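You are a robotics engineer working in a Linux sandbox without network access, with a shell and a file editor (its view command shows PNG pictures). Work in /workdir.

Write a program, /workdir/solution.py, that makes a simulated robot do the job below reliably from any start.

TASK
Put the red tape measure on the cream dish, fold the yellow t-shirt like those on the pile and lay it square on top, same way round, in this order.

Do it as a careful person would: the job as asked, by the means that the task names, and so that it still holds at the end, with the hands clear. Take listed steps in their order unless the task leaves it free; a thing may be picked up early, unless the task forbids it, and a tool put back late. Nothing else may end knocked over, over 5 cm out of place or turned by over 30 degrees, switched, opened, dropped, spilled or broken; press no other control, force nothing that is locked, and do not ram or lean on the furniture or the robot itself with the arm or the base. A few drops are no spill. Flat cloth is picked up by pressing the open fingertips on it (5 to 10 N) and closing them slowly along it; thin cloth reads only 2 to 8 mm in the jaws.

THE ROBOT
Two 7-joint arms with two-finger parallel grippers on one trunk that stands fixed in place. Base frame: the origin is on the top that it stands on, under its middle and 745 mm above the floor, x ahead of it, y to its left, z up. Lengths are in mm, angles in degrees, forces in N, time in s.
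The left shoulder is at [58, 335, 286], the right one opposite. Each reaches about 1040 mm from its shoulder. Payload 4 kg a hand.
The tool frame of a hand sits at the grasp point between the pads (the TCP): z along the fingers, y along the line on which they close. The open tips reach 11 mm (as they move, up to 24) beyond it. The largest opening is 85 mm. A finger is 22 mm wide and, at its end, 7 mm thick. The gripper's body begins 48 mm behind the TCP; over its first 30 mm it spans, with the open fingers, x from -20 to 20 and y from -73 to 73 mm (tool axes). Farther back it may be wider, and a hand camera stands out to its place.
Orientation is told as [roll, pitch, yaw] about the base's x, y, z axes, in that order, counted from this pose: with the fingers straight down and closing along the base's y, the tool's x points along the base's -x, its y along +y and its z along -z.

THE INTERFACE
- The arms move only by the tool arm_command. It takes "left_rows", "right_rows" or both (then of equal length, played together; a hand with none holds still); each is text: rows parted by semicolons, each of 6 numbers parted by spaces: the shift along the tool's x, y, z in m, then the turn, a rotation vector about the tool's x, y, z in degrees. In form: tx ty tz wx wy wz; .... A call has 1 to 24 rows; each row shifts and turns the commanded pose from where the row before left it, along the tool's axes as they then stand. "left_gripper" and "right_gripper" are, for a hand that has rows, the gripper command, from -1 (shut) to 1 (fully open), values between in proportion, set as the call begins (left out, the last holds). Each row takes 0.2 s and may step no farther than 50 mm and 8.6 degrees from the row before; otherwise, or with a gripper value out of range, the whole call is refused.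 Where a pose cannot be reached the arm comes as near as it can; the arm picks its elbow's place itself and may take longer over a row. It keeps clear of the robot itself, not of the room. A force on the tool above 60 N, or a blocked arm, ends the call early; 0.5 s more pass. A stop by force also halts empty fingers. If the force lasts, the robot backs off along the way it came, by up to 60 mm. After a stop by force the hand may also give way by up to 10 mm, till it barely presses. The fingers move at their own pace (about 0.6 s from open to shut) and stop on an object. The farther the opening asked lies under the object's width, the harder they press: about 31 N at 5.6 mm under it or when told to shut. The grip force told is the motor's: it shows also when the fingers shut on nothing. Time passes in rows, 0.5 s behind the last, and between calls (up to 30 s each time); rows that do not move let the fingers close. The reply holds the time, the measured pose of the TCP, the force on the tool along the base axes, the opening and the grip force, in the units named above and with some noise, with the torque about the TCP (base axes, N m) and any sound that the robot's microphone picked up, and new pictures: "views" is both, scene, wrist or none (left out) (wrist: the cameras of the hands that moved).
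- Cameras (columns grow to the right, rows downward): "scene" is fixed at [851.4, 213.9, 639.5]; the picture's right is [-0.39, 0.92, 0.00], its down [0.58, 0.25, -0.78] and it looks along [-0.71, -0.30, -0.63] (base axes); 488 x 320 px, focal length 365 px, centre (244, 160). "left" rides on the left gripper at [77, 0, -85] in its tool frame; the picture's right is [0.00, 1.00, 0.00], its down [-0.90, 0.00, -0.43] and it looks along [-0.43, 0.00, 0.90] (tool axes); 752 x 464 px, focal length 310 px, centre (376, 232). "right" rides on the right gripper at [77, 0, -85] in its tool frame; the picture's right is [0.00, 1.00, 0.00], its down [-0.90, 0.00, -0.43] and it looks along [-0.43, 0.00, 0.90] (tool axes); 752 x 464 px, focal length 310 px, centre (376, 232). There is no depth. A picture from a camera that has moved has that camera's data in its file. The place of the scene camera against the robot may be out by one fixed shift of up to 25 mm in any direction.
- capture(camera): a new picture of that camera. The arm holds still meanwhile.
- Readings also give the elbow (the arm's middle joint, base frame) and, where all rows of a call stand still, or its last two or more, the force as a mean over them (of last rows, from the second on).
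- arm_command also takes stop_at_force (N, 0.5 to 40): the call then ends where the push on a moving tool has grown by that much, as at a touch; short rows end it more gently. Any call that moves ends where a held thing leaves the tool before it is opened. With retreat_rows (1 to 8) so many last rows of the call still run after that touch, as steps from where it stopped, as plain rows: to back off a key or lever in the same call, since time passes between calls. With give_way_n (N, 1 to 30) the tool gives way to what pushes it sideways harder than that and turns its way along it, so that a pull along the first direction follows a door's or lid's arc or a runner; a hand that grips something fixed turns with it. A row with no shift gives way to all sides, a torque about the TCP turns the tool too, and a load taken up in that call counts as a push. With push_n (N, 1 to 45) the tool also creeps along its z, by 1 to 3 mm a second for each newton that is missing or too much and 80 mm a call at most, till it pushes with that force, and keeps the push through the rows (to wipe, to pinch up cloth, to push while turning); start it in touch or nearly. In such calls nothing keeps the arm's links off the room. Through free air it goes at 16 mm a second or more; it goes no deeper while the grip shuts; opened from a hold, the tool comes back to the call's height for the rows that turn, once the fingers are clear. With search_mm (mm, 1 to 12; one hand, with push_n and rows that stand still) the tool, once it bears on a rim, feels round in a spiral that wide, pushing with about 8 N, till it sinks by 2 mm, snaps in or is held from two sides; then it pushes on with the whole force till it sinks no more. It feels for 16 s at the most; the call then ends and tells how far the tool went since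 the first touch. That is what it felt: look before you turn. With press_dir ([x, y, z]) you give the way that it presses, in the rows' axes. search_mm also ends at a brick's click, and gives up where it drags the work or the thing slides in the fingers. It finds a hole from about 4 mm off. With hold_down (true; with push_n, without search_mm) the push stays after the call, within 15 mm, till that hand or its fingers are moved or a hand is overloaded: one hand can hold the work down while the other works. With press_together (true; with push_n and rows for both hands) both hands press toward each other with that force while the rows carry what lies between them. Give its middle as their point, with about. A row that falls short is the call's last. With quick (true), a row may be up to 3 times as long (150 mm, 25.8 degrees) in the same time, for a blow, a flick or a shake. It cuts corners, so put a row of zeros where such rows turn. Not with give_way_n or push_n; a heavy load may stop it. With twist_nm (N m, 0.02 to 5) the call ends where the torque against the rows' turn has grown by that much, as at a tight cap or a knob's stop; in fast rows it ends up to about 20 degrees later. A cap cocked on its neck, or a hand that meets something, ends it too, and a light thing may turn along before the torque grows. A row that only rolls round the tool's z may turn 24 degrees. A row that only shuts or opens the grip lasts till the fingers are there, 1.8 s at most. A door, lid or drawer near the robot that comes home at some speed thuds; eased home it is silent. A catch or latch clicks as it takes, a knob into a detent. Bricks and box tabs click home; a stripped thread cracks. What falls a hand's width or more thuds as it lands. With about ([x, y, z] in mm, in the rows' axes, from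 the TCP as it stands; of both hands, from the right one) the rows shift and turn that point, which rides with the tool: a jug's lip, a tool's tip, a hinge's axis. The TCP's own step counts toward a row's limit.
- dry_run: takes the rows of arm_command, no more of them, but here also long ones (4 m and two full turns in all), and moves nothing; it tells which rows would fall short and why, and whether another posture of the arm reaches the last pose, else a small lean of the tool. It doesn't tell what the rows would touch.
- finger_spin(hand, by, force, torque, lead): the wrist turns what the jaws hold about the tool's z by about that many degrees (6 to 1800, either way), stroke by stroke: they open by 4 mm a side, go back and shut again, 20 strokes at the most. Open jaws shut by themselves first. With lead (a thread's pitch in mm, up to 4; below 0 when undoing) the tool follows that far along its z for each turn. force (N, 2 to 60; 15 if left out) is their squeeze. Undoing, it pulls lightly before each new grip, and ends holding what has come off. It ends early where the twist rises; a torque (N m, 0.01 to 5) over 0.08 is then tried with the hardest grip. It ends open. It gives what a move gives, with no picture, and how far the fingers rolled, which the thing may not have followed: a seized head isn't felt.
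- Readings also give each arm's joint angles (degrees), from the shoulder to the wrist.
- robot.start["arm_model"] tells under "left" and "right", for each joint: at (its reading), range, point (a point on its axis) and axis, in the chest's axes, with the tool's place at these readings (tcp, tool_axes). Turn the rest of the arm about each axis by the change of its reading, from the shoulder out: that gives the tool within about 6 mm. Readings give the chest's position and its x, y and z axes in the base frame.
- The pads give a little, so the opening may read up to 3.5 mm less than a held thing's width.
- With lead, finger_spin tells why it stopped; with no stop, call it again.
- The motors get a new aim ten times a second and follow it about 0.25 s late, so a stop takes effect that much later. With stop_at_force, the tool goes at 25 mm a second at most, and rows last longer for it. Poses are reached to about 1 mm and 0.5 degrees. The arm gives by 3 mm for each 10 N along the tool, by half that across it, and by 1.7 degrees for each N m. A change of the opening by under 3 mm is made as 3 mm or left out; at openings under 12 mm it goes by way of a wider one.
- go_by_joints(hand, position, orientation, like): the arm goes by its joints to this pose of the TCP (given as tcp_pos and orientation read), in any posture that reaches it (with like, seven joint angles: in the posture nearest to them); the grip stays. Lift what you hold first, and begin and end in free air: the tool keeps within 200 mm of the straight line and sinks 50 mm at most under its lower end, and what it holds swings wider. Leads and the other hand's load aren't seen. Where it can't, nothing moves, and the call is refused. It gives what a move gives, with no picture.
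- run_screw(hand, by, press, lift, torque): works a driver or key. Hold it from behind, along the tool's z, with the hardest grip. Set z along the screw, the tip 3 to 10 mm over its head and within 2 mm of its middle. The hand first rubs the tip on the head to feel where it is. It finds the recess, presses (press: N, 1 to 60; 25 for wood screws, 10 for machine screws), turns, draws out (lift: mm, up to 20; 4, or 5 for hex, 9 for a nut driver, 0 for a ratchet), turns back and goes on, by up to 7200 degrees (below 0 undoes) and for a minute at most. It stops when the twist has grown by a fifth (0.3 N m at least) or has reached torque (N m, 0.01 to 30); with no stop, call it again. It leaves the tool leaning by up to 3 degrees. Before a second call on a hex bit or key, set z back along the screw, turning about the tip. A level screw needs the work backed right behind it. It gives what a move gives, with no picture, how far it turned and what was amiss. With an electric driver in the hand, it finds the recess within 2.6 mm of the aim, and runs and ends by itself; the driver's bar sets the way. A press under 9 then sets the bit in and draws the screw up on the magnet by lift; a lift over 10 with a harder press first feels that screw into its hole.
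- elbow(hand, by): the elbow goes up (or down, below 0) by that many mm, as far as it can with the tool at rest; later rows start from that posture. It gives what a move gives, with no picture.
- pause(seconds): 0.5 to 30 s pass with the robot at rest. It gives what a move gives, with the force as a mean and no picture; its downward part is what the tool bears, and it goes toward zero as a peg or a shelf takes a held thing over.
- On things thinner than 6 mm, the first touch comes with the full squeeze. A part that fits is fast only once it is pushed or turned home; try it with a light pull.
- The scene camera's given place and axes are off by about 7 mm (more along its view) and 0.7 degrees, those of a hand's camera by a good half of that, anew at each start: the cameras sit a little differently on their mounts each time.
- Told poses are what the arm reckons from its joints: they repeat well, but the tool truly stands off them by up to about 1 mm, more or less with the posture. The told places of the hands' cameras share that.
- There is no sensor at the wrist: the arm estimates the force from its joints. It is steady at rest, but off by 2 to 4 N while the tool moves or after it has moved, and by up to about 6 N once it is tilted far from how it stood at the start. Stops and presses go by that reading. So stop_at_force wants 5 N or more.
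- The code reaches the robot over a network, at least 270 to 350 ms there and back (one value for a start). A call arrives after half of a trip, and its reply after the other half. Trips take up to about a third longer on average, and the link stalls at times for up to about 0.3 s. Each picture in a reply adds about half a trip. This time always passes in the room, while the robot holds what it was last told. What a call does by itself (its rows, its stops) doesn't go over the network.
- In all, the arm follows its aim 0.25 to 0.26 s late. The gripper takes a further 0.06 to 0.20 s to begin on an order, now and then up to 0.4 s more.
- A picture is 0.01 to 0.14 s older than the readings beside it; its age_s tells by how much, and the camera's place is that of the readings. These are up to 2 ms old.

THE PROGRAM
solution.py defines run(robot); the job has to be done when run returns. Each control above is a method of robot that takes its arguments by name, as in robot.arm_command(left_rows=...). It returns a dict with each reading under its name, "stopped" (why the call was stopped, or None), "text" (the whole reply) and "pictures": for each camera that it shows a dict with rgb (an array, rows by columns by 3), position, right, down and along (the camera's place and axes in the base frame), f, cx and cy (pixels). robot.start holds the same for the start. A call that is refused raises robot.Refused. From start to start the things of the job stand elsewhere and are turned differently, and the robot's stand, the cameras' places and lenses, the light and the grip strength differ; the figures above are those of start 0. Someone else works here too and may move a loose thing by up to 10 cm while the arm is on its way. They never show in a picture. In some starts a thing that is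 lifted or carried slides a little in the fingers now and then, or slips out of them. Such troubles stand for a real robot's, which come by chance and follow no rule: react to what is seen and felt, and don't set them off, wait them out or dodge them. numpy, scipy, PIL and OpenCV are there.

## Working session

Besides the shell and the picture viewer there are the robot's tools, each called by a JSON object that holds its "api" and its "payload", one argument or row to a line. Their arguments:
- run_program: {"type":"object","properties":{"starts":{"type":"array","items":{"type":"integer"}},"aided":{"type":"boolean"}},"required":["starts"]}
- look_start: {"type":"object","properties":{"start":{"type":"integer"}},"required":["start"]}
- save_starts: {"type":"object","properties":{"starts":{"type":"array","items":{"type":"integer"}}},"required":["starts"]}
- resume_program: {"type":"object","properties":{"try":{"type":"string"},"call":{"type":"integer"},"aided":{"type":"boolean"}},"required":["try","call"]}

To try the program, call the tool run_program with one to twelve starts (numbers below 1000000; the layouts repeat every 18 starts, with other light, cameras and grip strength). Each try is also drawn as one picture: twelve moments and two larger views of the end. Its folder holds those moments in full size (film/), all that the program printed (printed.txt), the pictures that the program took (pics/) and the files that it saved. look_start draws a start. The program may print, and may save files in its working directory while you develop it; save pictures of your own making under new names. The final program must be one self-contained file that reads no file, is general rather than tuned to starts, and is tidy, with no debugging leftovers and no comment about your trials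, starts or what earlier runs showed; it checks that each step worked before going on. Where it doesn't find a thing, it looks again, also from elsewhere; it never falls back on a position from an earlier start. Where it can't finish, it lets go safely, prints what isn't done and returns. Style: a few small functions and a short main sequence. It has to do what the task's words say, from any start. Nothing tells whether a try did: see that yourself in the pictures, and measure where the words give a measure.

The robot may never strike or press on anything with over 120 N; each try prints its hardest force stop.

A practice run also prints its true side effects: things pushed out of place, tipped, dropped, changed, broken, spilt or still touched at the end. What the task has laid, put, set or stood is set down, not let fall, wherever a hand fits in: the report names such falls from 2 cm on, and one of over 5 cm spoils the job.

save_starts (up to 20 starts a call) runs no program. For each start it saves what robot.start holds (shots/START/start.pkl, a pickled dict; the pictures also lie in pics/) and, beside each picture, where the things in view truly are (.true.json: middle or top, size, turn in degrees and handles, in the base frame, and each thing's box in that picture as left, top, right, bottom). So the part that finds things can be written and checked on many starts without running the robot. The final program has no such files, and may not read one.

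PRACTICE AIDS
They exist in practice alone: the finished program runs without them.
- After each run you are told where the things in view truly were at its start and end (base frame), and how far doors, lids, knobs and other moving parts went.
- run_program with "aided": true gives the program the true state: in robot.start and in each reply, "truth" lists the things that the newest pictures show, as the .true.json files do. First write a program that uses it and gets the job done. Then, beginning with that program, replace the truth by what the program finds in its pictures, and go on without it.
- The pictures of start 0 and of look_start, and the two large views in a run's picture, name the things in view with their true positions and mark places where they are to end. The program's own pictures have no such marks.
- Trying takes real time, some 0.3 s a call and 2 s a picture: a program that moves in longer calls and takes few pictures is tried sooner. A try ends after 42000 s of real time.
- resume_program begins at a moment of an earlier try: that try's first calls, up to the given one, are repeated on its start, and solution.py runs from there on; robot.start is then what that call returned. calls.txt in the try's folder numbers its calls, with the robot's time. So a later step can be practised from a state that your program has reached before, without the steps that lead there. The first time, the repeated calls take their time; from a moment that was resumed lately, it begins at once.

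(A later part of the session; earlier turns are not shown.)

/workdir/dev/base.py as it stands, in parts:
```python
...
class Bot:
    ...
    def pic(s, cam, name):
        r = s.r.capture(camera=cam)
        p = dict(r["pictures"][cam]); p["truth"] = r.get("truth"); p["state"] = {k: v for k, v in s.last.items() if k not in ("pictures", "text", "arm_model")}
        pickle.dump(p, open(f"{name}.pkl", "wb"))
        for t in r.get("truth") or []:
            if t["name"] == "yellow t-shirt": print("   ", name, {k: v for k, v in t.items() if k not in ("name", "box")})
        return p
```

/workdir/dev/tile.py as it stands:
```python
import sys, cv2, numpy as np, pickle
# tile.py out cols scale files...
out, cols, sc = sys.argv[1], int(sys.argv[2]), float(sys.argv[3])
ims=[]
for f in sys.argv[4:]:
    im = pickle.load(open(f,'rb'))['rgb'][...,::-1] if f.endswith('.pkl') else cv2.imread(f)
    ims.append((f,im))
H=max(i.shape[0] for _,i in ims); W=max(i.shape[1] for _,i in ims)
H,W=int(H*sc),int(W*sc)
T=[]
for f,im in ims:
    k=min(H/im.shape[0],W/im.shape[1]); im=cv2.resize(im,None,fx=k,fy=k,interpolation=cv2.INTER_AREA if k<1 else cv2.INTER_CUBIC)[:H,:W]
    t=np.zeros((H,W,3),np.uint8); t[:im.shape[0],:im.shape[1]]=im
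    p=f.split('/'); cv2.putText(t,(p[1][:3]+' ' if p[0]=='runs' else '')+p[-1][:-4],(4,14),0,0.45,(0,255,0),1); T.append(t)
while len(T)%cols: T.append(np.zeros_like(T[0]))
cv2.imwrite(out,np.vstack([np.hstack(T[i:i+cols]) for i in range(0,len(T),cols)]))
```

```bash
cd /workdir; grep real runs/003_start0/printed.txt | sed 's/l: p.*r: p/ /' | cut -c1-220; python3 dev/tile.py dev/v.png 3 0.7 runs/003_start0/{a_r,b_r,c_r,c_s,d_l,d_s,e_l,e_s,e_r}.pkl
```

```text
[     0s real    0.0s]   =[426.1, -172.5, 326.7] o=[0.1, -0.1, 0.0] F=[0.0, 0.0, 0.0] w=85.3 
[     2s real    2.5s] go  =[299.0, -50.5, 100.0] o=[-0.3, 0.0, -30.1] F=[0.5, 0.1, 1.0] w=60.5 
[     5s real    3.7s] go  =[299.4, -51.1, 25.0] o=[-0.3, 0.2, -30.0] F=[-0.5, -0.9, -0.5] w=60.5 
[    23s real    5.6s] go  =[300.0, -49.9, 18.3] o=[-0.4, 0.1, -30.1] F=[0.9, -0.7, 3.4] w=60.5 stopped in row 5 (right hand): the force on the tool changed by as much as was asked; the commanded pose now lies on the row
[    72s real    9.8s] go  =[299.3, -50.7, 23.0] o=[-0.3, 0.0, -29.9] F=[-0.4, -1.3, 7.2] w=4.4 
[   114s real   12.6s] go  =[299.7, -50.6, 148.8] o=[-0.1, 0.0, -29.9] F=[0.3, -1.3, -2.4] w=4.4 
[   175s real   17.3s] go  =[259.2, -121.0, 378.3] o=[-0.2, 0.1, -30.0] F=[-0.2, -1.2, -0.7] w=4.4 
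[   222s real   21.6s] go  =[278.6, -121.6, 598.3] o=[0.1, -60.0, -0.1] F=[1.2, 0.6, -1.0] w=4.4 
```

View /workdir/dev/v.png

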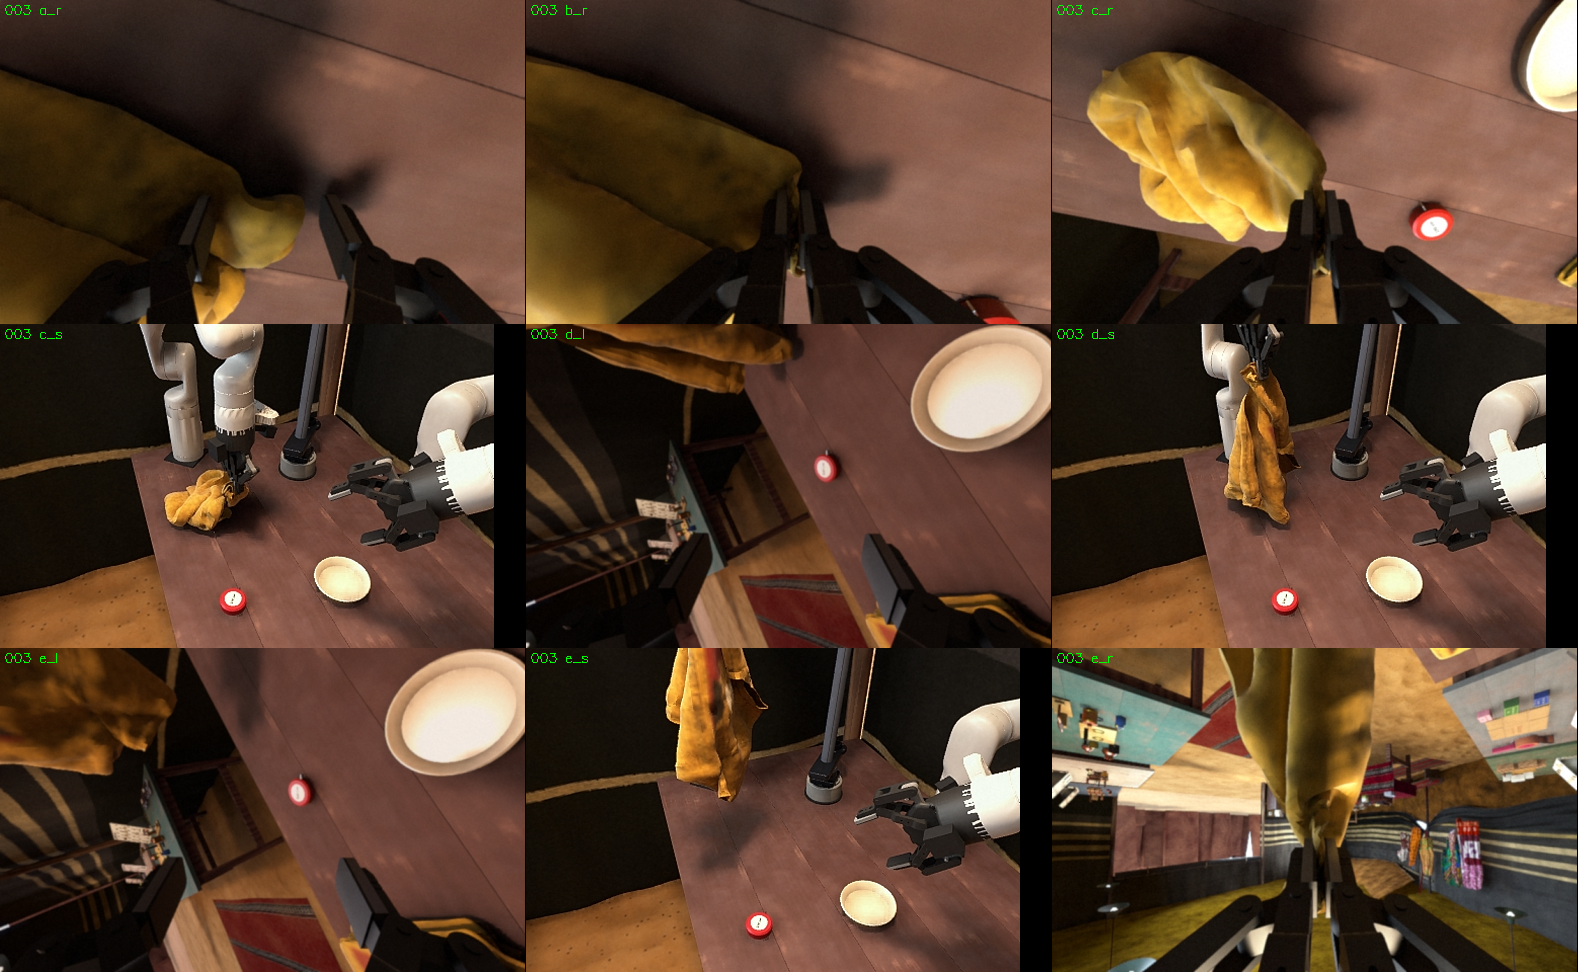

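```bash
cd /workdir; cat > dev/geo.py <<'E'
import numpy as np, cv2, pickle, json
def project(p, P):
    d = np.asarray(P, float) - p['position']
    z = d @ p['along']
    return np.stack([p['cx'] + p['f'] * (d @ p['right']) / z, p['cy'] + p['f'] * (d @ p['down']) / z], -1), z
def unproject(p, uv, z):
    uv = np.asarray(uv, float)
    r = p['along'] + ((uv[..., :1] - p['cx']) * p['right'] + (uv[..., 1:] - p['cy']) * p['down']) / p['f']
    return p['position'] + r * ((z - p['position'][2]) / r[..., 2:])
def ortho(p, z, x0, x1, y0, y1, res):
    X, Y = np.meshgrid(np.arange(x0, x1, res), np.arange(y0, y1, res), indexing='ij')
    uv, d = project(p, np.stack([X, Y, np.full_like(X, z, dtype=float)], -1))
    uv[d < 10] = -10
    uv = uv.astype(np.float32) - 0.5
    im = cv2.remap(p['rgb'], uv[..., 0], uv[..., 1], cv2.INTER_LINEAR)
    h, w = p['rgb'].shape[:2]
    return im, (uv[..., 0] >= 0) & (uv[..., 0] <= w - 1) & (uv[..., 1] >= 0) & (uv[..., 1] <= h - 1)
def truth(s):
    seen = {}
    for k in ('scene', 'right', 'left'):
        for t in json.load(open(f'/workdir/shots/{s}/pics/000_{k}.true.json'))['things']:
            if t['name'] not in seen or t['centre'][2] > seen[t['name']]['centre'][2]: seen[t['name']] = t
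    return seen
def L(f): return pickle.load(open(f, 'rb'))
E
cat > dev/t1.py <<'E'
from geo import *
p=L('../runs/002_start0/heap.pkl'); a=unproject(p,(31,96),-5); print(a)
p=L('../runs/002_start0/pile.pkl'); b=unproject(p,(438,457),-5); print(b, np.linalg.norm(a-b), np.degrees(np.arctan2(*(b-a)[1::-1])))
p=L('../shots/0/start.pkl')['pictures']['scene']; c=unproject(p,(331,88),-5); print(c,np.linalg.norm(c-a), unproject(p,(130,129),-5))
T=[]
for s in range(18):
    d=L(f'../shots/{s}/start.pkl'); t=truth(s); z=t['cream dish']['foot_top_z'][0]
    out=None
    for k in ('scene','right','left'):
        im,m=ortho(d['pictures'][k],z,-400,1000,-800,1000,5)
        if k!='scene':
            q=dict(d['pictures'][k]); q['rgb']=(q['rgb'].max(2)>35).astype(np.uint8); m&=ortho(q,z,-400,1000,-800,1000,5)[0]>0
        if out is None: out=im
        else: out[m]=im[m]
    px=lambda P:(int((P[1]+800)/5),int((P[0]+400)/5))
    for c,r in (((0,0),50),((60,330),60),((60,-330),60),(t['cream dish']['centre'],55)): cv2.circle(out,px(c),r//5,(0,255,255),1)
    cv2.putText(out,str(s),(5,20),0,0.7,(0,255,0),2)
    cv2.rectangle(out,(40,2),(40+94,2+80),(255,255,255),1)
    T.append(out)
T+= [np.zeros_like(out)]*2
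cv2.imwrite('v.png',np.vstack([np.hstack(T[i:i+5]) for i in range(0,20,5)])[...,::-1])
E
cd dev; python3 t1.py
```

```text
[ 131.1672872  -497.33160865   -5.        ]
[1013.94665387  375.3525487    -5.        ] 1241.3206872903957 44.67051066404913
[-389.72765242   34.187719     -5.        ] 744.2071847185089 [ 121.23944031 -483.52210688   -5.        ]
```

View /workdir/dev/v.png

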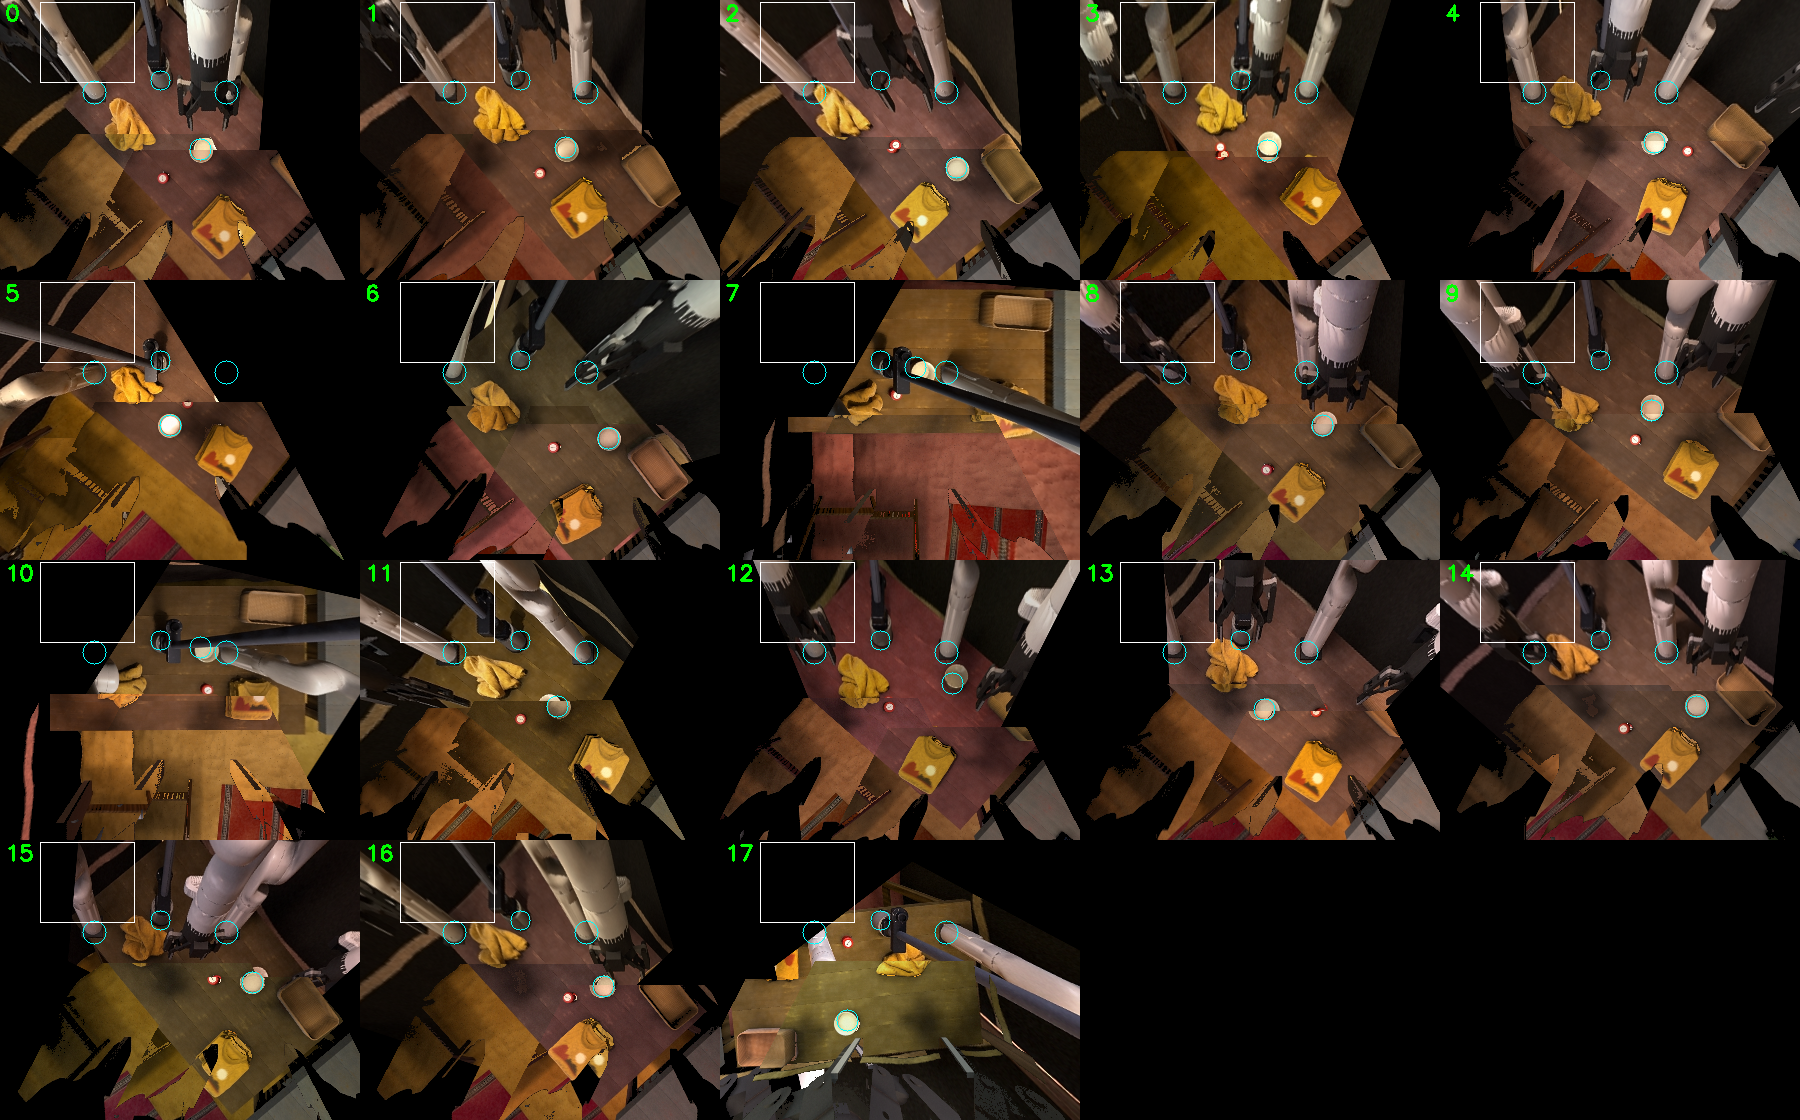

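```bash
cd /workdir
cat > dev/base.py <<'E'
import time, pickle, os
import numpy as np, cv2
from scipy.spatial.transform import Rotation as Rot

DOWN = np.diag([-1.0, 1.0, -1.0])
HANDS = ("left", "right")
SH = {"left": np.array([58., 335.]), "right": np.array([58., -335.])}
SIDE = {"left": 1, "right": -1}
def other(h): return "left" if h == "right" else "right"
def unit(v): v = np.asarray(v, float); return v / (np.linalg.norm(v) + 1e-9)
def ang(v): return float(np.degrees(np.arctan2(v[1], v[0])))
def vec(a): return np.array([np.cos(np.radians(a)), np.sin(np.radians(a))])
def perp(v): return np.array([-v[1], v[0]])
def wrap(a, period=360): return (a + period / 2) % period - period / 2
def P(xy, z, yaw, lean=(0, 0)):
    """lean: horizontal vector (degrees) toward which the fingers point"""
    return np.array([xy[0], xy[1], z, yaw, lean[0], lean[1]], float)
def axes(q):
    return (Rot.from_rotvec([q[5], -q[4], 0], degrees=True) * Rot.from_euler("z", q[3], degrees=True)).as_matrix() @ DOWN
def yaw_for(h, xy, yaw, period=360, pref=165):
    mid = ang(np.asarray(xy[:2]) - SH[h]) + SIDE[h] * pref
    return mid + wrap(yaw - mid, period)

class Bot:
    def __init__(s, robot):
        s.r = robot; s.last = robot.start; s.cmd = {}
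        s.cmd = {h: s.pose(h) for h in HANDS}
        s.n = 0; s.t0 = time.time(); s.truth = {}; s.note(robot.start)
    def note(s, r):
        new = {}
        for t in r.get("truth") or []:
            if t["name"] not in new or t["centre"][2] > new[t["name"]]["centre"][2]: new[t["name"]] = t
        s.truth.update(new)
    @property
    def own(s): return np.array(s.truth["yellow t-shirt"]["own_corners"] + [s.truth["yellow t-shirt"]["neck"]])
    def pose(s, h):
        p = np.array(s.last[h + "_tcp_pos"], float)
        R = Rot.from_euler("xyz", s.last[h + "_orientation"], degrees=True)
        z = R.apply([0, 0, -1]); lean = unit(z[:2]) * np.degrees(np.arccos(np.clip(-z[2], -1, 1)))
        yaw = ang((Rot.from_rotvec([lean[1], -lean[0], 0], degrees=True).inv() * R).apply([1, 0, 0]))
        near = s.cmd[h][3] if h in s.cmd else ang(p[:2] - SH[h]) + SIDE[h] * (170 - s.last[h + "_joint angles"][6])
        return P(p, p[2], near + wrap(yaw - near), lean)
    def log(s, tag="", hands=HANDS):
        l = s.last
        print(f"[{time.time()-s.t0:5.0f} {l['time_s']:6.1f}] {tag}", *(f"{h[0]}: {np.round(s.pose(h)).astype(int).tolist()} z={l[h+'_tcp_pos'][2]} F={l[h+'_wrist_force']} w={l[h+'_gripper_width']}" for h in hands), (l["stopped"] or "")[:90], *(t for t in l["text"].split("\n") if "reach" in t or "sound" in t or "heard" in t), flush=True)
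    def rows(s, paths, step=45, turn=8.3, hold=0):
        poses = {h: [s.cmd[h]] for h in paths}
        for i in range(max(len(p) for p in paths.values())):
            seg = {h: (poses[h][-1], p[min(i, len(p) - 1)] - poses[h][-1]) for h, p in paths.items()}
            n = max(max(1, int(np.ceil(np.linalg.norm(d[:3]) / step)), int(np.ceil((abs(d[3]) ** 2 + d[4] ** 2 + d[5] ** 2 + abs(d[3]) * np.linalg.norm(d[4:])) ** .5 / turn))) for _, d in seg.values())
            for h, (q, d) in seg.items(): poses[h] += [q + d * k / n for k in range(1, n + 1)]
        rows = {}
        for h, ps in poses.items():
            ps += [ps[-1]] * hold
            rows[h] = [" ".join(f"{v:.6f}" for v in (*(axes(a).T @ (b - a)[:3] / 1000), *Rot.from_matrix(axes(a).T @ axes(b)).as_rotvec(degrees=True))) for a, b in zip(ps, ps[1:])]
        return rows
    def dry(s, **kw):
        rows = s.rows({h: np.atleast_2d(kw[h]) for h in HANDS if h in kw}, 150, 40)
        t = s.r.dry_run(**{h + "_rows": ";".join(r) for h, r in rows.items()})["text"]
        return t
    def go(s, step=45, turn=8.3, grip={}, hold=0, **kw):
        paths = {h: np.atleast_2d(kw.pop(h)) for h in HANDS if h in kw}
        for h in grip: paths.setdefault(h, np.atleast_2d(s.cmd[h]))
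        rows = s.rows(paths, step, turn, hold)
        n = len(next(iter(rows.values())))
        for i in range(0, n, 24):
            a = {h + "_rows": ";".join(r[i:i + 24]) for h, r in rows.items()}
            if i == 0: a.update({h + "_gripper": g / 42.5 - 1 for h, g in grip.items()})
            s.last = s.r.arm_command(**a, **kw); s.note(s.last)
            if s.last["stopped"]: break
        for h in paths:
            s.cmd[h] = paths[h][-1].copy()
            if s.last["stopped"] or "push_n" in kw or np.linalg.norm((s.pose(h) - s.cmd[h])[:3]) > 6 or f"{h} hand out of reach" in s.last["text"]: s.cmd[h] = s.pose(h)
        s.log("go", list(paths))
        return s.last
    def up(s, h, dz): return s.cmd[h] + [0, 0, dz, 0, 0, 0]
    def pic(s, cam, name):
        r = s.r.capture(camera=cam); s.note(r)
        p = dict(r["pictures"][cam]); p["truth"] = dict(s.truth); p["state"] = {k: v for k, v in s.last.items() if k not in ("pictures", "text", "arm_model", "truth")}
        s.n += 1
        pickle.dump(p, open(f"p{s.n:02d}_{name}_{cam[0]}.pkl", "wb"))
        t = s.truth.get("yellow t-shirt")
        if t: print(f"    pic {s.n} {name}", s.own.astype(int).tolist(), t["lies_open"], t["top_z"])
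        return p
E
cat > solution.py <<'E'
import sys; sys.path.insert(0, '/workdir/dev')
from base import *

def pinch(b, h, xy, close_dir, tz, lean=(0, 0), w=55):
    yaw = yaw_for(h, xy, close_dir + 90, 180)
    b.go(**{h: [P(xy, max(120, b.cmd[h][2]-100), yaw, lean), P(xy, tz + 28, yaw, lean)]}, grip={h: w})
    b.go(**{h: b.up(h, -15)}, step=4, stop_at_force=6)
    b.go(grip={h: 0}, hold=4, push_n=7)

def run(robot):
    b = Bot(robot); b.log(str(time.time()))
    tz = b.truth['cream dish']['foot_top_z'][0]
    o = b.own[:, :2]; c = np.array(b.truth['yellow t-shirt']['centre'][:2])
    d = unit(o[3] - c)
    s17 = c[1] > 50
    A = 'right' if s17 else 'left'; B = other(A)
    C, u = (np.array([370., 150.]), vec(90)) if s17 else (np.array([290., 20.]), vec(60))
    pinch(b, A, o[3] + 10 * d, ang(d), tz, lean=-15 * unit(o[3]) * (np.linalg.norm(o[3]) < 160))
    sA = SIDE[A]
    b.go(**{A: [P(b.cmd[A][:2] + [80, 0], 200, b.cmd[A][3]), P(C + sA * 230 * u, 200, b.cmd[A][3])]}, step=35)
    b.pic('scene', 'drag')
    o = b.own[:, :2]; d = unit(o[2] - b.cmd[A][:2])
    yaw = yaw_for(B, o[2], ang(d) + 90, 180)
    b.go(**{B: P(o[2], 250, yaw)})
    b.pic(B, 'tail')
    o = b.own[:, :2]
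    pinch(b, B, o[2] - 8 * d, ang(d), tz, lean=-15 * unit(o[2]) * (np.linalg.norm(o[2]) < 160))
    b.go(**{B: b.up(B, 150)})
    n = -perp(u)
    def pair(off, z, half): return {h: P(C + off * n + SIDE[h] * half * u, z, b.cmd[h][3] + wrap(ang(u) + 90 - b.cmd[h][3], 180), -SIDE[h] * 25 * u) for h in HANDS}
    b.go(**pair(200, 430, 190)); b.pic('scene', 'hang')
    b.go(**pair(200, 430, 280), step=5, stop_at_force=6); b.pic('scene', 'taut'); b.pic('left', 'taut')
    half = np.linalg.norm((b.cmd['left'] - b.cmd['right'])[:2]) / 2 - 5
    print('half', half)
    b.go(**pair(300, 330, half))
    b.go(**pair(50, 80, half), step=35); b.pic('scene', 'lay')
    b.go(**pair(-150, tz + 32, half), step=30)
    b.go(grip={h: 50 for h in HANDS}, hold=2)
    b.go(**pair(-100, 300, 260), grip={h: 85 for h in HANDS})
    b.pic('scene', 'laid')
    b.go(**{'right': P(C, 360, yaw_for('right', C, ang(-n)))})
    b.pic('right', 'laid')
    robot.pause(seconds=3); b.log('pause')
    b.last = robot.pause(seconds=3); b.log('pause')
E
```

```text
(no output)
```

{"api": "run_program", "payload": {
  "starts": [17,16,8],
  "aided": true
}}

```text
start 17: the program ran to its end; ended at 54 s after 27 calls; force stops 0; side effects: none; picture: runs/004_start17/film.png
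truly, at the start (base frame, mm): red tape measure middle [94.0, -175.0, 8.0], turned 144.0 degrees; cream dish middle [504.0, -161.0, 10.0], turned 139.0 degrees; yellow t-shirt middle [200.0, 107.0, 24.0], its own corners (two of the hem, then the upper outer ends) [[215.0, 95.0, 0.0], [200.0, 160.0, 0.0], [190.0, 201.0, 4.0], [241.0, 17.0, -1.0]], the middle of its top edge [234.0, 217.0, 0.0], 24% lying open; folded yellow t-shirt middle [190.0, -509.0, 47.0]; shallow palm tray middle [615.0, -548.0, 21.0], turned -88.0 degrees; folded yellow t-shirt middle [196.0, -510.0, 27.0]; folded yellow t-shirt middle [190.0, -505.0, 8.0]
truly, at the end (base frame, mm): red tape measure middle [94.0, -175.0, 8.0], turned 144.0 degrees; cream dish middle [504.0, -161.0, 10.0], turned 139.0 degrees; yellow t-shirt middle [605.0, -98.0, 24.0], its own corners (two of the hem, then the upper outer ends) [[606.0, -138.0, 17.0], [564.0, -60.0, 0.0], [599.0, -68.0, -1.0], [451.0, -134.0, 20.0]], the middle of its top edge [678.0, -129.0, 33.0], 23% lying open
ody; short by 0.0 mm and 0.0 degrees)
[  228   19.9] go l: [359, 95, 482, 1, 0, 0] z=482.4 F=[0.7, -0.8, -2.6] w=0.0 
[  283   23.6] go l: [570, 340, 430, 0, 0, -25] z=429.6 F=[0.9, 0.1, -1.1] w=0.0 r: [569, -39, 430, -180, 0, 25] z=429.5 F=[-0.5, -0.8, -1.0] w=4.9 
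    pic 3 hang [[510, -77, 157], [569, 26, 0], [612, -1, -1], [566, -30, 407], [625, -61, 203]] 0.13 433.0
[  379   28.5] go l: [570, 429, 429, 0, 0, -25] z=429.2 F=[0.1, -0.6, -2.6] w=0.0 r: [570, -128, 430, -180, 0, 25] z=430.0 F=[-0.8, 0.6, -0.8] w=4.9 
    pic 4 taut [[505, -162, 157], [564, -61, 0], [599, -69, 1], [566, -118, 408], [625, -149, 203]] 0.12 434.0
    pic 5 taut [[500, -157, 156], [564, -61, 0], [599, -69, 1], [566, -118, 408], [624, -152, 204]] 0.12 434.0
half 275.0
[  442   32.3] go l: [670, 425, 329, 0, 0, -25] z=329.4 F=[1.3, -0.3, -1.8] w=0.0 r: [670, -123, 330, -180, 0, 25] z=329.6 F=[-1.0, -0.5, -0.7] w=4.9 
[  482   35.4] go l: [570, 410, 228, 0, 0, -24] z=227.5 F=[2.1, 0.2, -3.3] w=0.0 r: [568, -123, 227, -179, 0, 25] z=226.8 F=[-1.6, 0.0, -0.6] w=4.9 stopped in row 6 (left hand): the arm was blocked (upper arm on something outside); the co
    pic 6 lay [[606, -138, 19], [564, -60, 0], [599, -68, 0], [565, -113, 205], [682, -125, 27]] 0.16 231.0
[  517   38.2] go l: [564, 394, 224, 0, 0, -24] z=223.8 F=[1.4, -1.9, -1.1] w=0.0 r: [560, -122, 222, -179, 0, 24] z=222.2 F=[-0.8, -0.9, -2.2] w=4.9 stopped in row 2 (left hand): the arm was blocked (upper arm on something outside); the co
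[  536   40.2] go l: [564, 394, 224, 0, 0, -24] z=223.9 F=[1.4, -1.9, -1.1] w=50.5 r: [560, -122, 222, -179, 0, 24] z=222.3 F=[-1.3, -0.9, -1.4] w=49.7 
[  538   42.5] go l: [554, 378, 225, -1, 0, -24] z=225.1 F=[1.7, -0.3, 0.2] w=85.3 r: [548, -121, 225, -179, 0, 24] z=224.9 F=[-0.4, -0.4, 0.4] w=85.3 stopped in row 2 (left hand): the arm was blocked (upper arm on something outside); the co
    pic 7 laid [[606, -138, 17], [564, -60, 0], [599, -68, -1], [451, -134, 20], [678, -129, 33]] 0.23 70.0
[  541   45.6] go r: [370, 150, 361, -180, 0, 0] z=360.7 F=[-0.4, -0.6, 0.3] w=85.3 
    pic 8 laid [[606, -138, 17], [564, -60, 0], [599, -68, -1], [451, -134, 20], [678, -129, 33]] 0.23 70.0
[  544   45.6] pause l: [554, 378, 225, -1, 0, -24] z=225.2 F=[1.1, -0.4, -0.6] w=85.3 r: [370, 150, 361, -180, 0, 0] z=360.7 F=[-0.4, -0.6, 0.3] w=85.3 
[  547   53.8] pause l: [555, 378, 225, -1, 0, -24] z=225.2 F=[1.1, -0.4, -0.5] w=85.3 r: [371, 150, 360, -180, 0, 0] z=360.5 F=[-0.6, -0.8, 0.7] w=85.3

start 16: the program ran to its end; ended at 73 s after 28 calls; force stops 0; side effects: child tee on the floor; picture: runs/004_start16/film.png
truly, at the start (base frame, mm): red tape measure middle [385.0, 259.0, 5.0], turned 72.0 degrees; cream dish middle [330.0, 417.0, 7.0], turned -61.0 degrees; yellow t-shirt middle [137.0, -94.0, 21.0], its own corners (two of the hem, then the upper outer ends) [[127.0, -78.0, -3.0], [119.0, -144.0, -3.0], [114.0, -186.0, 1.0], [130.0, 5.0, -4.0]], the middle of its top edge [67.0, -185.0, -3.0], 24% lying open; shallow palm tray middle [389.0, 721.0, 18.0], turned 38.0 degrees; folded yellow t-shirt middle [613.0, 334.0, 44.0]; folded yellow t-shirt middle [610.0, 339.0, 24.0]; folded yellow t-shirt middle [609.0, 330.0, 5.0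]
truly, at the end (base frame, mm): red tape measure middle [385.0, 259.0, 5.0], turned 72.0 degrees; cream dish middle [330.0, 417.0, 7.0], turned -61.0 degrees; yellow t-shirt middle [375.0, -184.0, -729.0], its own corners (two of the hem, then the upper outer ends) [[535.0, -24.0, -743.0], [397.0, -97.0, -743.0], [270.0, -360.0, -739.0], [449.0, -139.0, -709.0]], the middle of its top edge [286.0, -284.0, -713.0], 30% lying open; folded yellow t-shirt middle [613.0, 334.0, 44.0]; folded yellow t-shirt middle [610.0, 339.0, 24.0]; folded yellow t-shirt middle [609.0, 330.0, 5.0]
[408, -141, 380]] 0.17 431.0
[  500   42.9] go l: [553, 73, 429, -31, -14, -23] z=428.7 F=[-7.0, -11.9, -1.2] w=6.8 r: [368, -242, 430, -30, 13, 23] z=430.2 F=[9.2, 10.5, -2.4] w=3.6 stopped in row 4 (right hand): the force on the tool changed by as much as was asked; the 
    pic 4 taut [[569, 9, 152], [470, -146, 86], [377, -236, 408], [557, 58, 405], [406, -144, 384]] 0.17 432.0
    pic 5 taut [[570, 7, 153], [470, -146, 86], [377, -236, 408], [557, 58, 405], [406, -144, 384]] 0.17 432.0
half 177.5781271127514
[  535   45.9] go l: [610, 42, 362, -30, -13, -22] z=361.7 F=[-6.5, -10.2, -1.6] w=6.4 r: [437, -275, 354, -30, 12, 21] z=354.5 F=[8.2, 9.0, 0.8] w=3.6  left hand out of reach, approached as far as the arm can: row 3 (row 3: joint 6, 7 at its end (1 is at the shoulder); short by 12.0 mm and 0.0 degrees)
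[  575   49.5] go l: [474, 123, 158, -30, -12, -22] z=157.5 F=[-5.6, -11.4, -0.8] w=6.8 r: [310, -200, 174, -30, 12, 21] z=174.1 F=[8.4, 10.3, -2.1] w=3.6  right hand out of reach, approached as far as the arm can: row 8 (row 8: joint 4, 7 at its end (1 is at the shoulder); short by 23.0 mm and 0.0 degrees)
    pic 6 lay [[558, 2, -88], [433, -125, -168], [318, -194, 152], [479, 108, 133], [342, -102, 123]] 0.26 163.0
[  592   51.2] go l: [454, 134, 146, -30, -12, -22] z=146.1 F=[-4.6, -13.7, 0.3] w=6.8 r: [307, -197, 173, -30, 12, 21] z=173.4 F=[8.2, 12.5, -2.4] w=3.6  right hand out of reach, approached as far as the arm can: row 1 (row 1: joint 4, 7 at its end (1 is at the shoulder); short by 26.0 mm and 0.0 degrees)
[  611   53.4] go l: [454, 134, 146, -30, -13, -22] z=145.7 F=[-0.3, -1.4, -1.8] w=50.4 r: [307, -198, 174, -30, 12, 21] z=173.8 F=[4.1, 0.3, 0.8] w=50.8 
[  616   58.2] go l: [336, 299, 301, -30, -12, -21] z=301.1 F=[0.1, -1.3, 0.3] w=85.2 r: [72, -158, 299, -30, 12, 21] z=298.7 F=[1.4, -0.2, -1.8] w=85.2 
    pic 7 laid [[535, -24, -743], [397, -97, -743], [270, -360, -739], [449, -139, -709], [286, -284, -713]] 0.3 -699.0
[  620   64.3] go r: [289, 19, 356, -210, 0, -1] z=355.7 F=[4.4, -0.1, -0.2] w=85.2 
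    pic 8 laid [[535, -24, -743], [397, -97, -743], [270, -360, -739], [449, -139, -709], [286, -284, -713]] 0.3 -699.0
[  623   64.3] pause l: [336, 299, 301, -30, -12, -21] z=301.1 F=[0.0, -1.4, 0.3] w=85.2 r: [289, 19, 356, -210, 0, -1] z=355.7 F=[4.4, -0.1, -0.2] w=85.2 
[  625   72.4] pause l: [336, 299, 301, -30, -12, -21] z=301.1 F=[0.0, -1.4, 0.3] w=85.2 r: [289, 19, 356, -210, 0, -1] z=355.7 F=[3.9, -0.4, -0.3] w=85.2

start 8: the program ran to its end; ended at 64 s after 28 calls; force stops 0; side effects: none; picture: runs/004_start8/film.png
truly, at the start (base frame, mm): red tape measure middle [540.0, 144.0, 6.0], turned -147.0 degrees; cream dish middle [327.0, 413.0, 8.0], turned -58.0 degrees; yellow t-shirt middle [210.0, -1.0, 22.0], its own corners (two of the hem, then the upper outer ends) [[202.0, 16.0, -2.0], [188.0, -49.0, -2.0], [180.0, -91.0, 2.0], [210.0, 98.0, -3.0]], the middle of its top edge [134.0, -86.0, -2.0], 24% lying open; folded yellow t-shirt middle [636.0, 299.0, 45.0]; folded yellow t-shirt middle [632.0, 304.0, 25.0]; folded yellow t-shirt middle [633.0, 296.0, 6.0]
truly, at the end (base frame, mm): red tape measure middle [540.0, 144.0, 6.0], turned -147.0 degrees; cream dish middle [327.0, 413.0, 8.0], turned -58.0 degrees; yellow t-shirt middle [441.0, -3.0, -19.0], its own corners (two of the hem, then the upper outer ends) [[581.0, 2.0, -119.0], [443.0, -120.0, -183.0], [339.0, -124.0, 1.0], [478.0, 121.0, 29.0]], the middle of its top edge [333.0, 43.0, 1.0], 39% lying open; folded yellow t-shirt middle [636.0, 299.0, 45.0]; folded yellow t-shirt middle [632.0, 304.0, 25.0]; folded yellow t-shirt middle [633.0, 296.0, 6.0]
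[374, -229, 407], [551, 62, 403], [402, -141, 387]] 0.16 429.0
[  472   34.4] go l: [552, 70, 427, 149, -14, -22] z=427.3 F=[-7.0, -9.9, 0.1] w=6.8 r: [371, -242, 430, -30, 13, 22] z=430.5 F=[3.8, 10.2, 0.3] w=2.0 stopped in row 3 (left hand): the force on the tool changed by as much as was asked; the c
    pic 4 taut [[565, 1, 154], [468, -148, 89], [373, -232, 408], [549, 59, 405], [403, -144, 388]] 0.16 430.0
    pic 5 taut [[565, 0, 154], [467, -148, 89], [373, -232, 408], [549, 59, 405], [403, -144, 388]] 0.16 430.0
half 175.14830695846132
[  513   37.5] go l: [613, 39, 358, 150, -12, -21] z=358.5 F=[-6.7, -9.4, -0.4] w=6.8 r: [439, -272, 354, -30, 12, 22] z=354.4 F=[3.3, 9.0, 1.5] w=2.0  left hand out of reach, approached as far as the arm can: row 3 (row 3: joint 6 at its end (1 is at the shoulder); short by 7.0 mm and 0.0 degrees)
[  558   40.8] go l: [474, 118, 156, 150, -13, -22] z=155.8 F=[-4.6, -9.4, 1.3] w=6.8 r: [312, -197, 173, -30, 12, 22] z=173.0 F=[3.3, 8.3, 1.2] w=2.0  right hand out of reach, approached as far as the arm can: row 8 (row 8: joint 4, 7 at its end (1 is at the shoulder); short by 23.0 mm and 0.0 degrees)
    pic 6 lay [[580, -15, -69], [462, -135, -155], [314, -187, 151], [472, 108, 133], [337, -101, 126]] 0.31 164.0
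[  579   42.4] go l: [454, 130, 144, 150, -12, -22] z=143.9 F=[-4.4, -9.5, -0.8] w=6.8 r: [311, -195, 173, -30, 12, 21] z=172.8 F=[1.9, 9.5, 0.7] w=2.0  right hand out of reach, approached as far as the arm can: row 1 (row 1: joint 4, 7 at its end (1 is at the shoulder); short by 27.0 mm and 0.0 degrees)
[  601   45.5] go l: [454, 130, 144, 151, -12, -21] z=144.1 F=[-1.7, -0.5, -1.2] w=50.4 r: [311, -195, 173, -30, 12, 21] z=173.1 F=[-0.9, 0.2, 0.7] w=50.0 
[  605   49.9] go l: [334, 300, 300, 150, -12, -22] z=299.6 F=[-2.0, -1.3, -1.1] w=85.2 r: [72, -158, 299, -30, 12, 21] z=299.2 F=[-1.1, 0.1, 0.2] w=84.8 
    pic 7 laid [[581, 2, -119], [443, -120, -183], [339, -124, 1], [478, 121, 29], [333, 43, 1]] 0.39 36.0
[  609   56.0] go r: [289, 19, 357, -210, 0, 0] z=357.1 F=[-1.4, 0.5, -0.7] w=84.8 
    pic 8 laid [[581, 2, -119], [443, -120, -183], [339, -124, 1], [478, 121, 29], [333, 43, 1]] 0.39 36.0
[  612   56.0] pause l: [334, 300, 300, 150, -12, -21] z=299.6 F=[-1.5, -1.0, -0.9] w=85.2 r: [289, 19, 357, -210, 0, 0] z=357.1 F=[-1.4, 0.5, -0.7] w=84.8 
[  614   64.1] pause l: [334, 300, 300, 150, -12, -21] z=299.6 F=[-1.6, -1.0, -0.9] w=85.2 r: [288, 19, 357, -210, 0, 0] z=357.1 F=[-1.4, 0.5, -0.7] w=84.8
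```

```bash
cd /workdir; for s in 17 16 8; do head -1 runs/004_start$s/printed.txt | cut -c1-40; done; sed -n 2,16p runs/004_start17/printed.txt | cut -c1-250; echo; sed -n 2,18p runs/004_start8/printed.txt | cut -c1-250; python3 dev/tile.py dev/v.png 3 0.7 runs/004_start8/p0[124568]*.pkl runs/004_start16/p0[125]*.pkl
```

```text
[    0    0.0] 1799030200.76606 l: [365,
[    0    0.0] 1799030201.4984958 l: [46
[    0    0.0] 1799030201.2012818 l: [48
[    7    5.3] go r: [245, 8, 25, -156, 0, 0] z=25.0 F=[-0.1, 0.2, 2.1] w=55.1 
[   23    6.8] go r: [246, 8, 22, -156, 0, 0] z=22.5 F=[-0.5, 0.0, 3.8] w=55.1 stopped in row 3 (right hand): the force on the tool changed by as much as was asked; the 
[   65    9.8] go r: [246, 9, 26, -156, 0, 0] z=26.2 F=[0.0, 1.3, 5.9] w=4.9 
[   90   11.7] go r: [302, 9, 150, -156, 0, 0] z=150.2 F=[-1.3, 0.1, 0.8] w=4.9  right hand out of reach, approached as far as the arm can: row 5 (row 5: the arm would meet the other arm; short by 21.0 mm and 0.0 degrees)
    pic 1 drag [[229, 94, 0], [199, 155, 0], [180, 191, 6], [300, 7, 126], [261, 162, 1]] 0.26 154.0
[  111   13.2] go l: [359, 94, 334, 1, 0, 0] z=333.6 F=[1.4, -0.4, -1.6] w=85.3  left hand out of reach, approached as far as the arm can: row 1 (row 1: the arm would meet the other arm; short by 31.0 mm and 5.0 degrees)
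    pic 2 tail [[229, 94, 0], [199, 155, 0], [180, 191, 6], [300, 7, 126], [261, 162, 1]] 0.26 154.0
[  146   15.2] go l: [359, 94, 334, 1, 0, 0] z=333.6 F=[1.3, -0.4, -1.7] w=55.1  left hand out of reach, approached as far as the arm can: row 1 (row 1: the arm would meet the other arm; short by 44.0 mm and 7.0 degrees)
[  165   16.4] go l: [359, 94, 334, 1, 0, 0] z=333.6 F=[1.4, -0.4, -1.6] w=55.1  left hand out of reach, approached as far as the arm can: row 1 (row 1: the arm would meet the other arm; short by 4.0 mm and 0.0 degrees)
[  197   18.2] go l: [359, 94, 332, 1, 0, 0] z=331.6 F=[0.9, -0.9, -2.1] w=0.0  left hand out of reach, approached as far as the arm can: row 2 (row 2: the arm would meet the robot's body; short by 0.0 mm and 0.0 degrees)
[  228   19.9] go l: [359, 95, 482, 1, 0, 0] z=482.4 F=[0.7, -0.8, -2.6] w=0.0 
[  283   23.6] go l: [570, 340, 430, 0, 0, -25] z=429.6 F=[0.9, 0.1, -1.1] w=0.0 r: [569, -39, 430, -180, 0, 25] z=429.5 F=[-0.5, -0.8, -1.0] w=4.9 
    pic 3 hang [[510, -77, 157], [569, 26, 0], [612, -1, -1], [566, -30, 407], [625, -61, 203]] 0.13 433.0
[  379   28.5] go l: [570, 429, 429, 0, 0, -25] z=429.2 F=[0.1, -0.6, -2.6] w=0.0 r: [570, -128, 430, -180, 0, 25] z=430.0 F=[-0.8, 0.6, -0.8] w=4.9 
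    pic 4 taut [[505, -162, 157], [564, -61, 0], [599, -69, 1], [566, -118, 408], [625, -149, 203]] 0.12 434.0

[    8    6.9] go l: [210, 108, 23, 180, 0, 0] z=23.4 F=[-0.1, 0.0, 1.4] w=55.2 
[   22    8.4] go l: [210, 107, 20, 180, 0, 0] z=19.8 F=[-0.1, 1.5, 3.0] w=55.2 stopped in row 3 (left hand): the force on the tool changed by as much as was asked; the c
[  116   15.0] go l: [211, 106, 24, 180, 0, -1] z=23.5 F=[0.0, -1.7, 6.7] w=6.4 
[  194   18.8] go l: [404, 218, 198, 180, 0, 1] z=198.2 F=[-1.2, -0.4, -1.2] w=6.4 
    pic 1 drag [[319, 148, -2], [287, 88, -2], [265, 57, 7], [408, 218, 174], [272, 163, 7]] 0.22 202.0
[  235   21.3] go r: [265, 58, 249, -41, 0, 0] z=249.2 F=[-2.0, 0.9, 0.0] w=85.2 
    pic 2 tail [[319, 148, -2], [287, 88, -2], [265, 57, 7], [408, 218, 174], [272, 163, 7]] 0.22 202.0
[  271   23.8] go r: [271, 64, 25, -41, 0, 0] z=25.2 F=[-1.8, 1.0, 7.2] w=55.5 
[  296   25.4] go r: [273, 66, 24, -41, 1, 1] z=24.0 F=[-1.9, 0.0, 3.8] w=55.5 stopped in row 4 (right hand): the force on the tool changed by as much as was asked; the 
[  347   27.8] go r: [272, 67, 26, -41, 1, 1] z=25.6 F=[-2.5, 1.0, 6.9] w=2.0 
[  396   29.5] go r: [273, 67, 174, -41, 1, 1] z=173.5 F=[-1.2, 2.1, -0.3] w=2.0 
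[  439   32.4] go l: [554, 72, 426, 149, -13, -21] z=425.8 F=[-6.4, -10.8, -1.4] w=6.8 r: [372, -239, 429, -30, 12, 22] z=429.4 F=[4.0, 10.8, -0.5] w=2.0 
    pic 3 hang [[557, 10, 151], [468, -145, 88], [374, -229, 407], [551, 62, 403], [402, -141, 387]] 0.16 429.0
[  472   34.4] go l: [552, 70, 427, 149, -14, -22] z=427.3 F=[-7.0, -9.9, 0.1] w=6.8 r: [371, -242, 430, -30, 13, 22] z=430.5 F=[3.8, 10.2, 0.3] w=2.0 stopped in row 3 (left hand): the force on the tool changed by as much as was asked; the c
    pic 4 taut [[565, 1, 154], [468, -148, 89], [373, -232, 408], [549, 59, 405], [403, -144, 388]] 0.16 430.0
    pic 5 taut [[565, 0, 154], [467, -148, 89], [373, -232, 408], [549, 59, 405], [403, -144, 388]] 0.16 430.0
half 175.14830695846132
```

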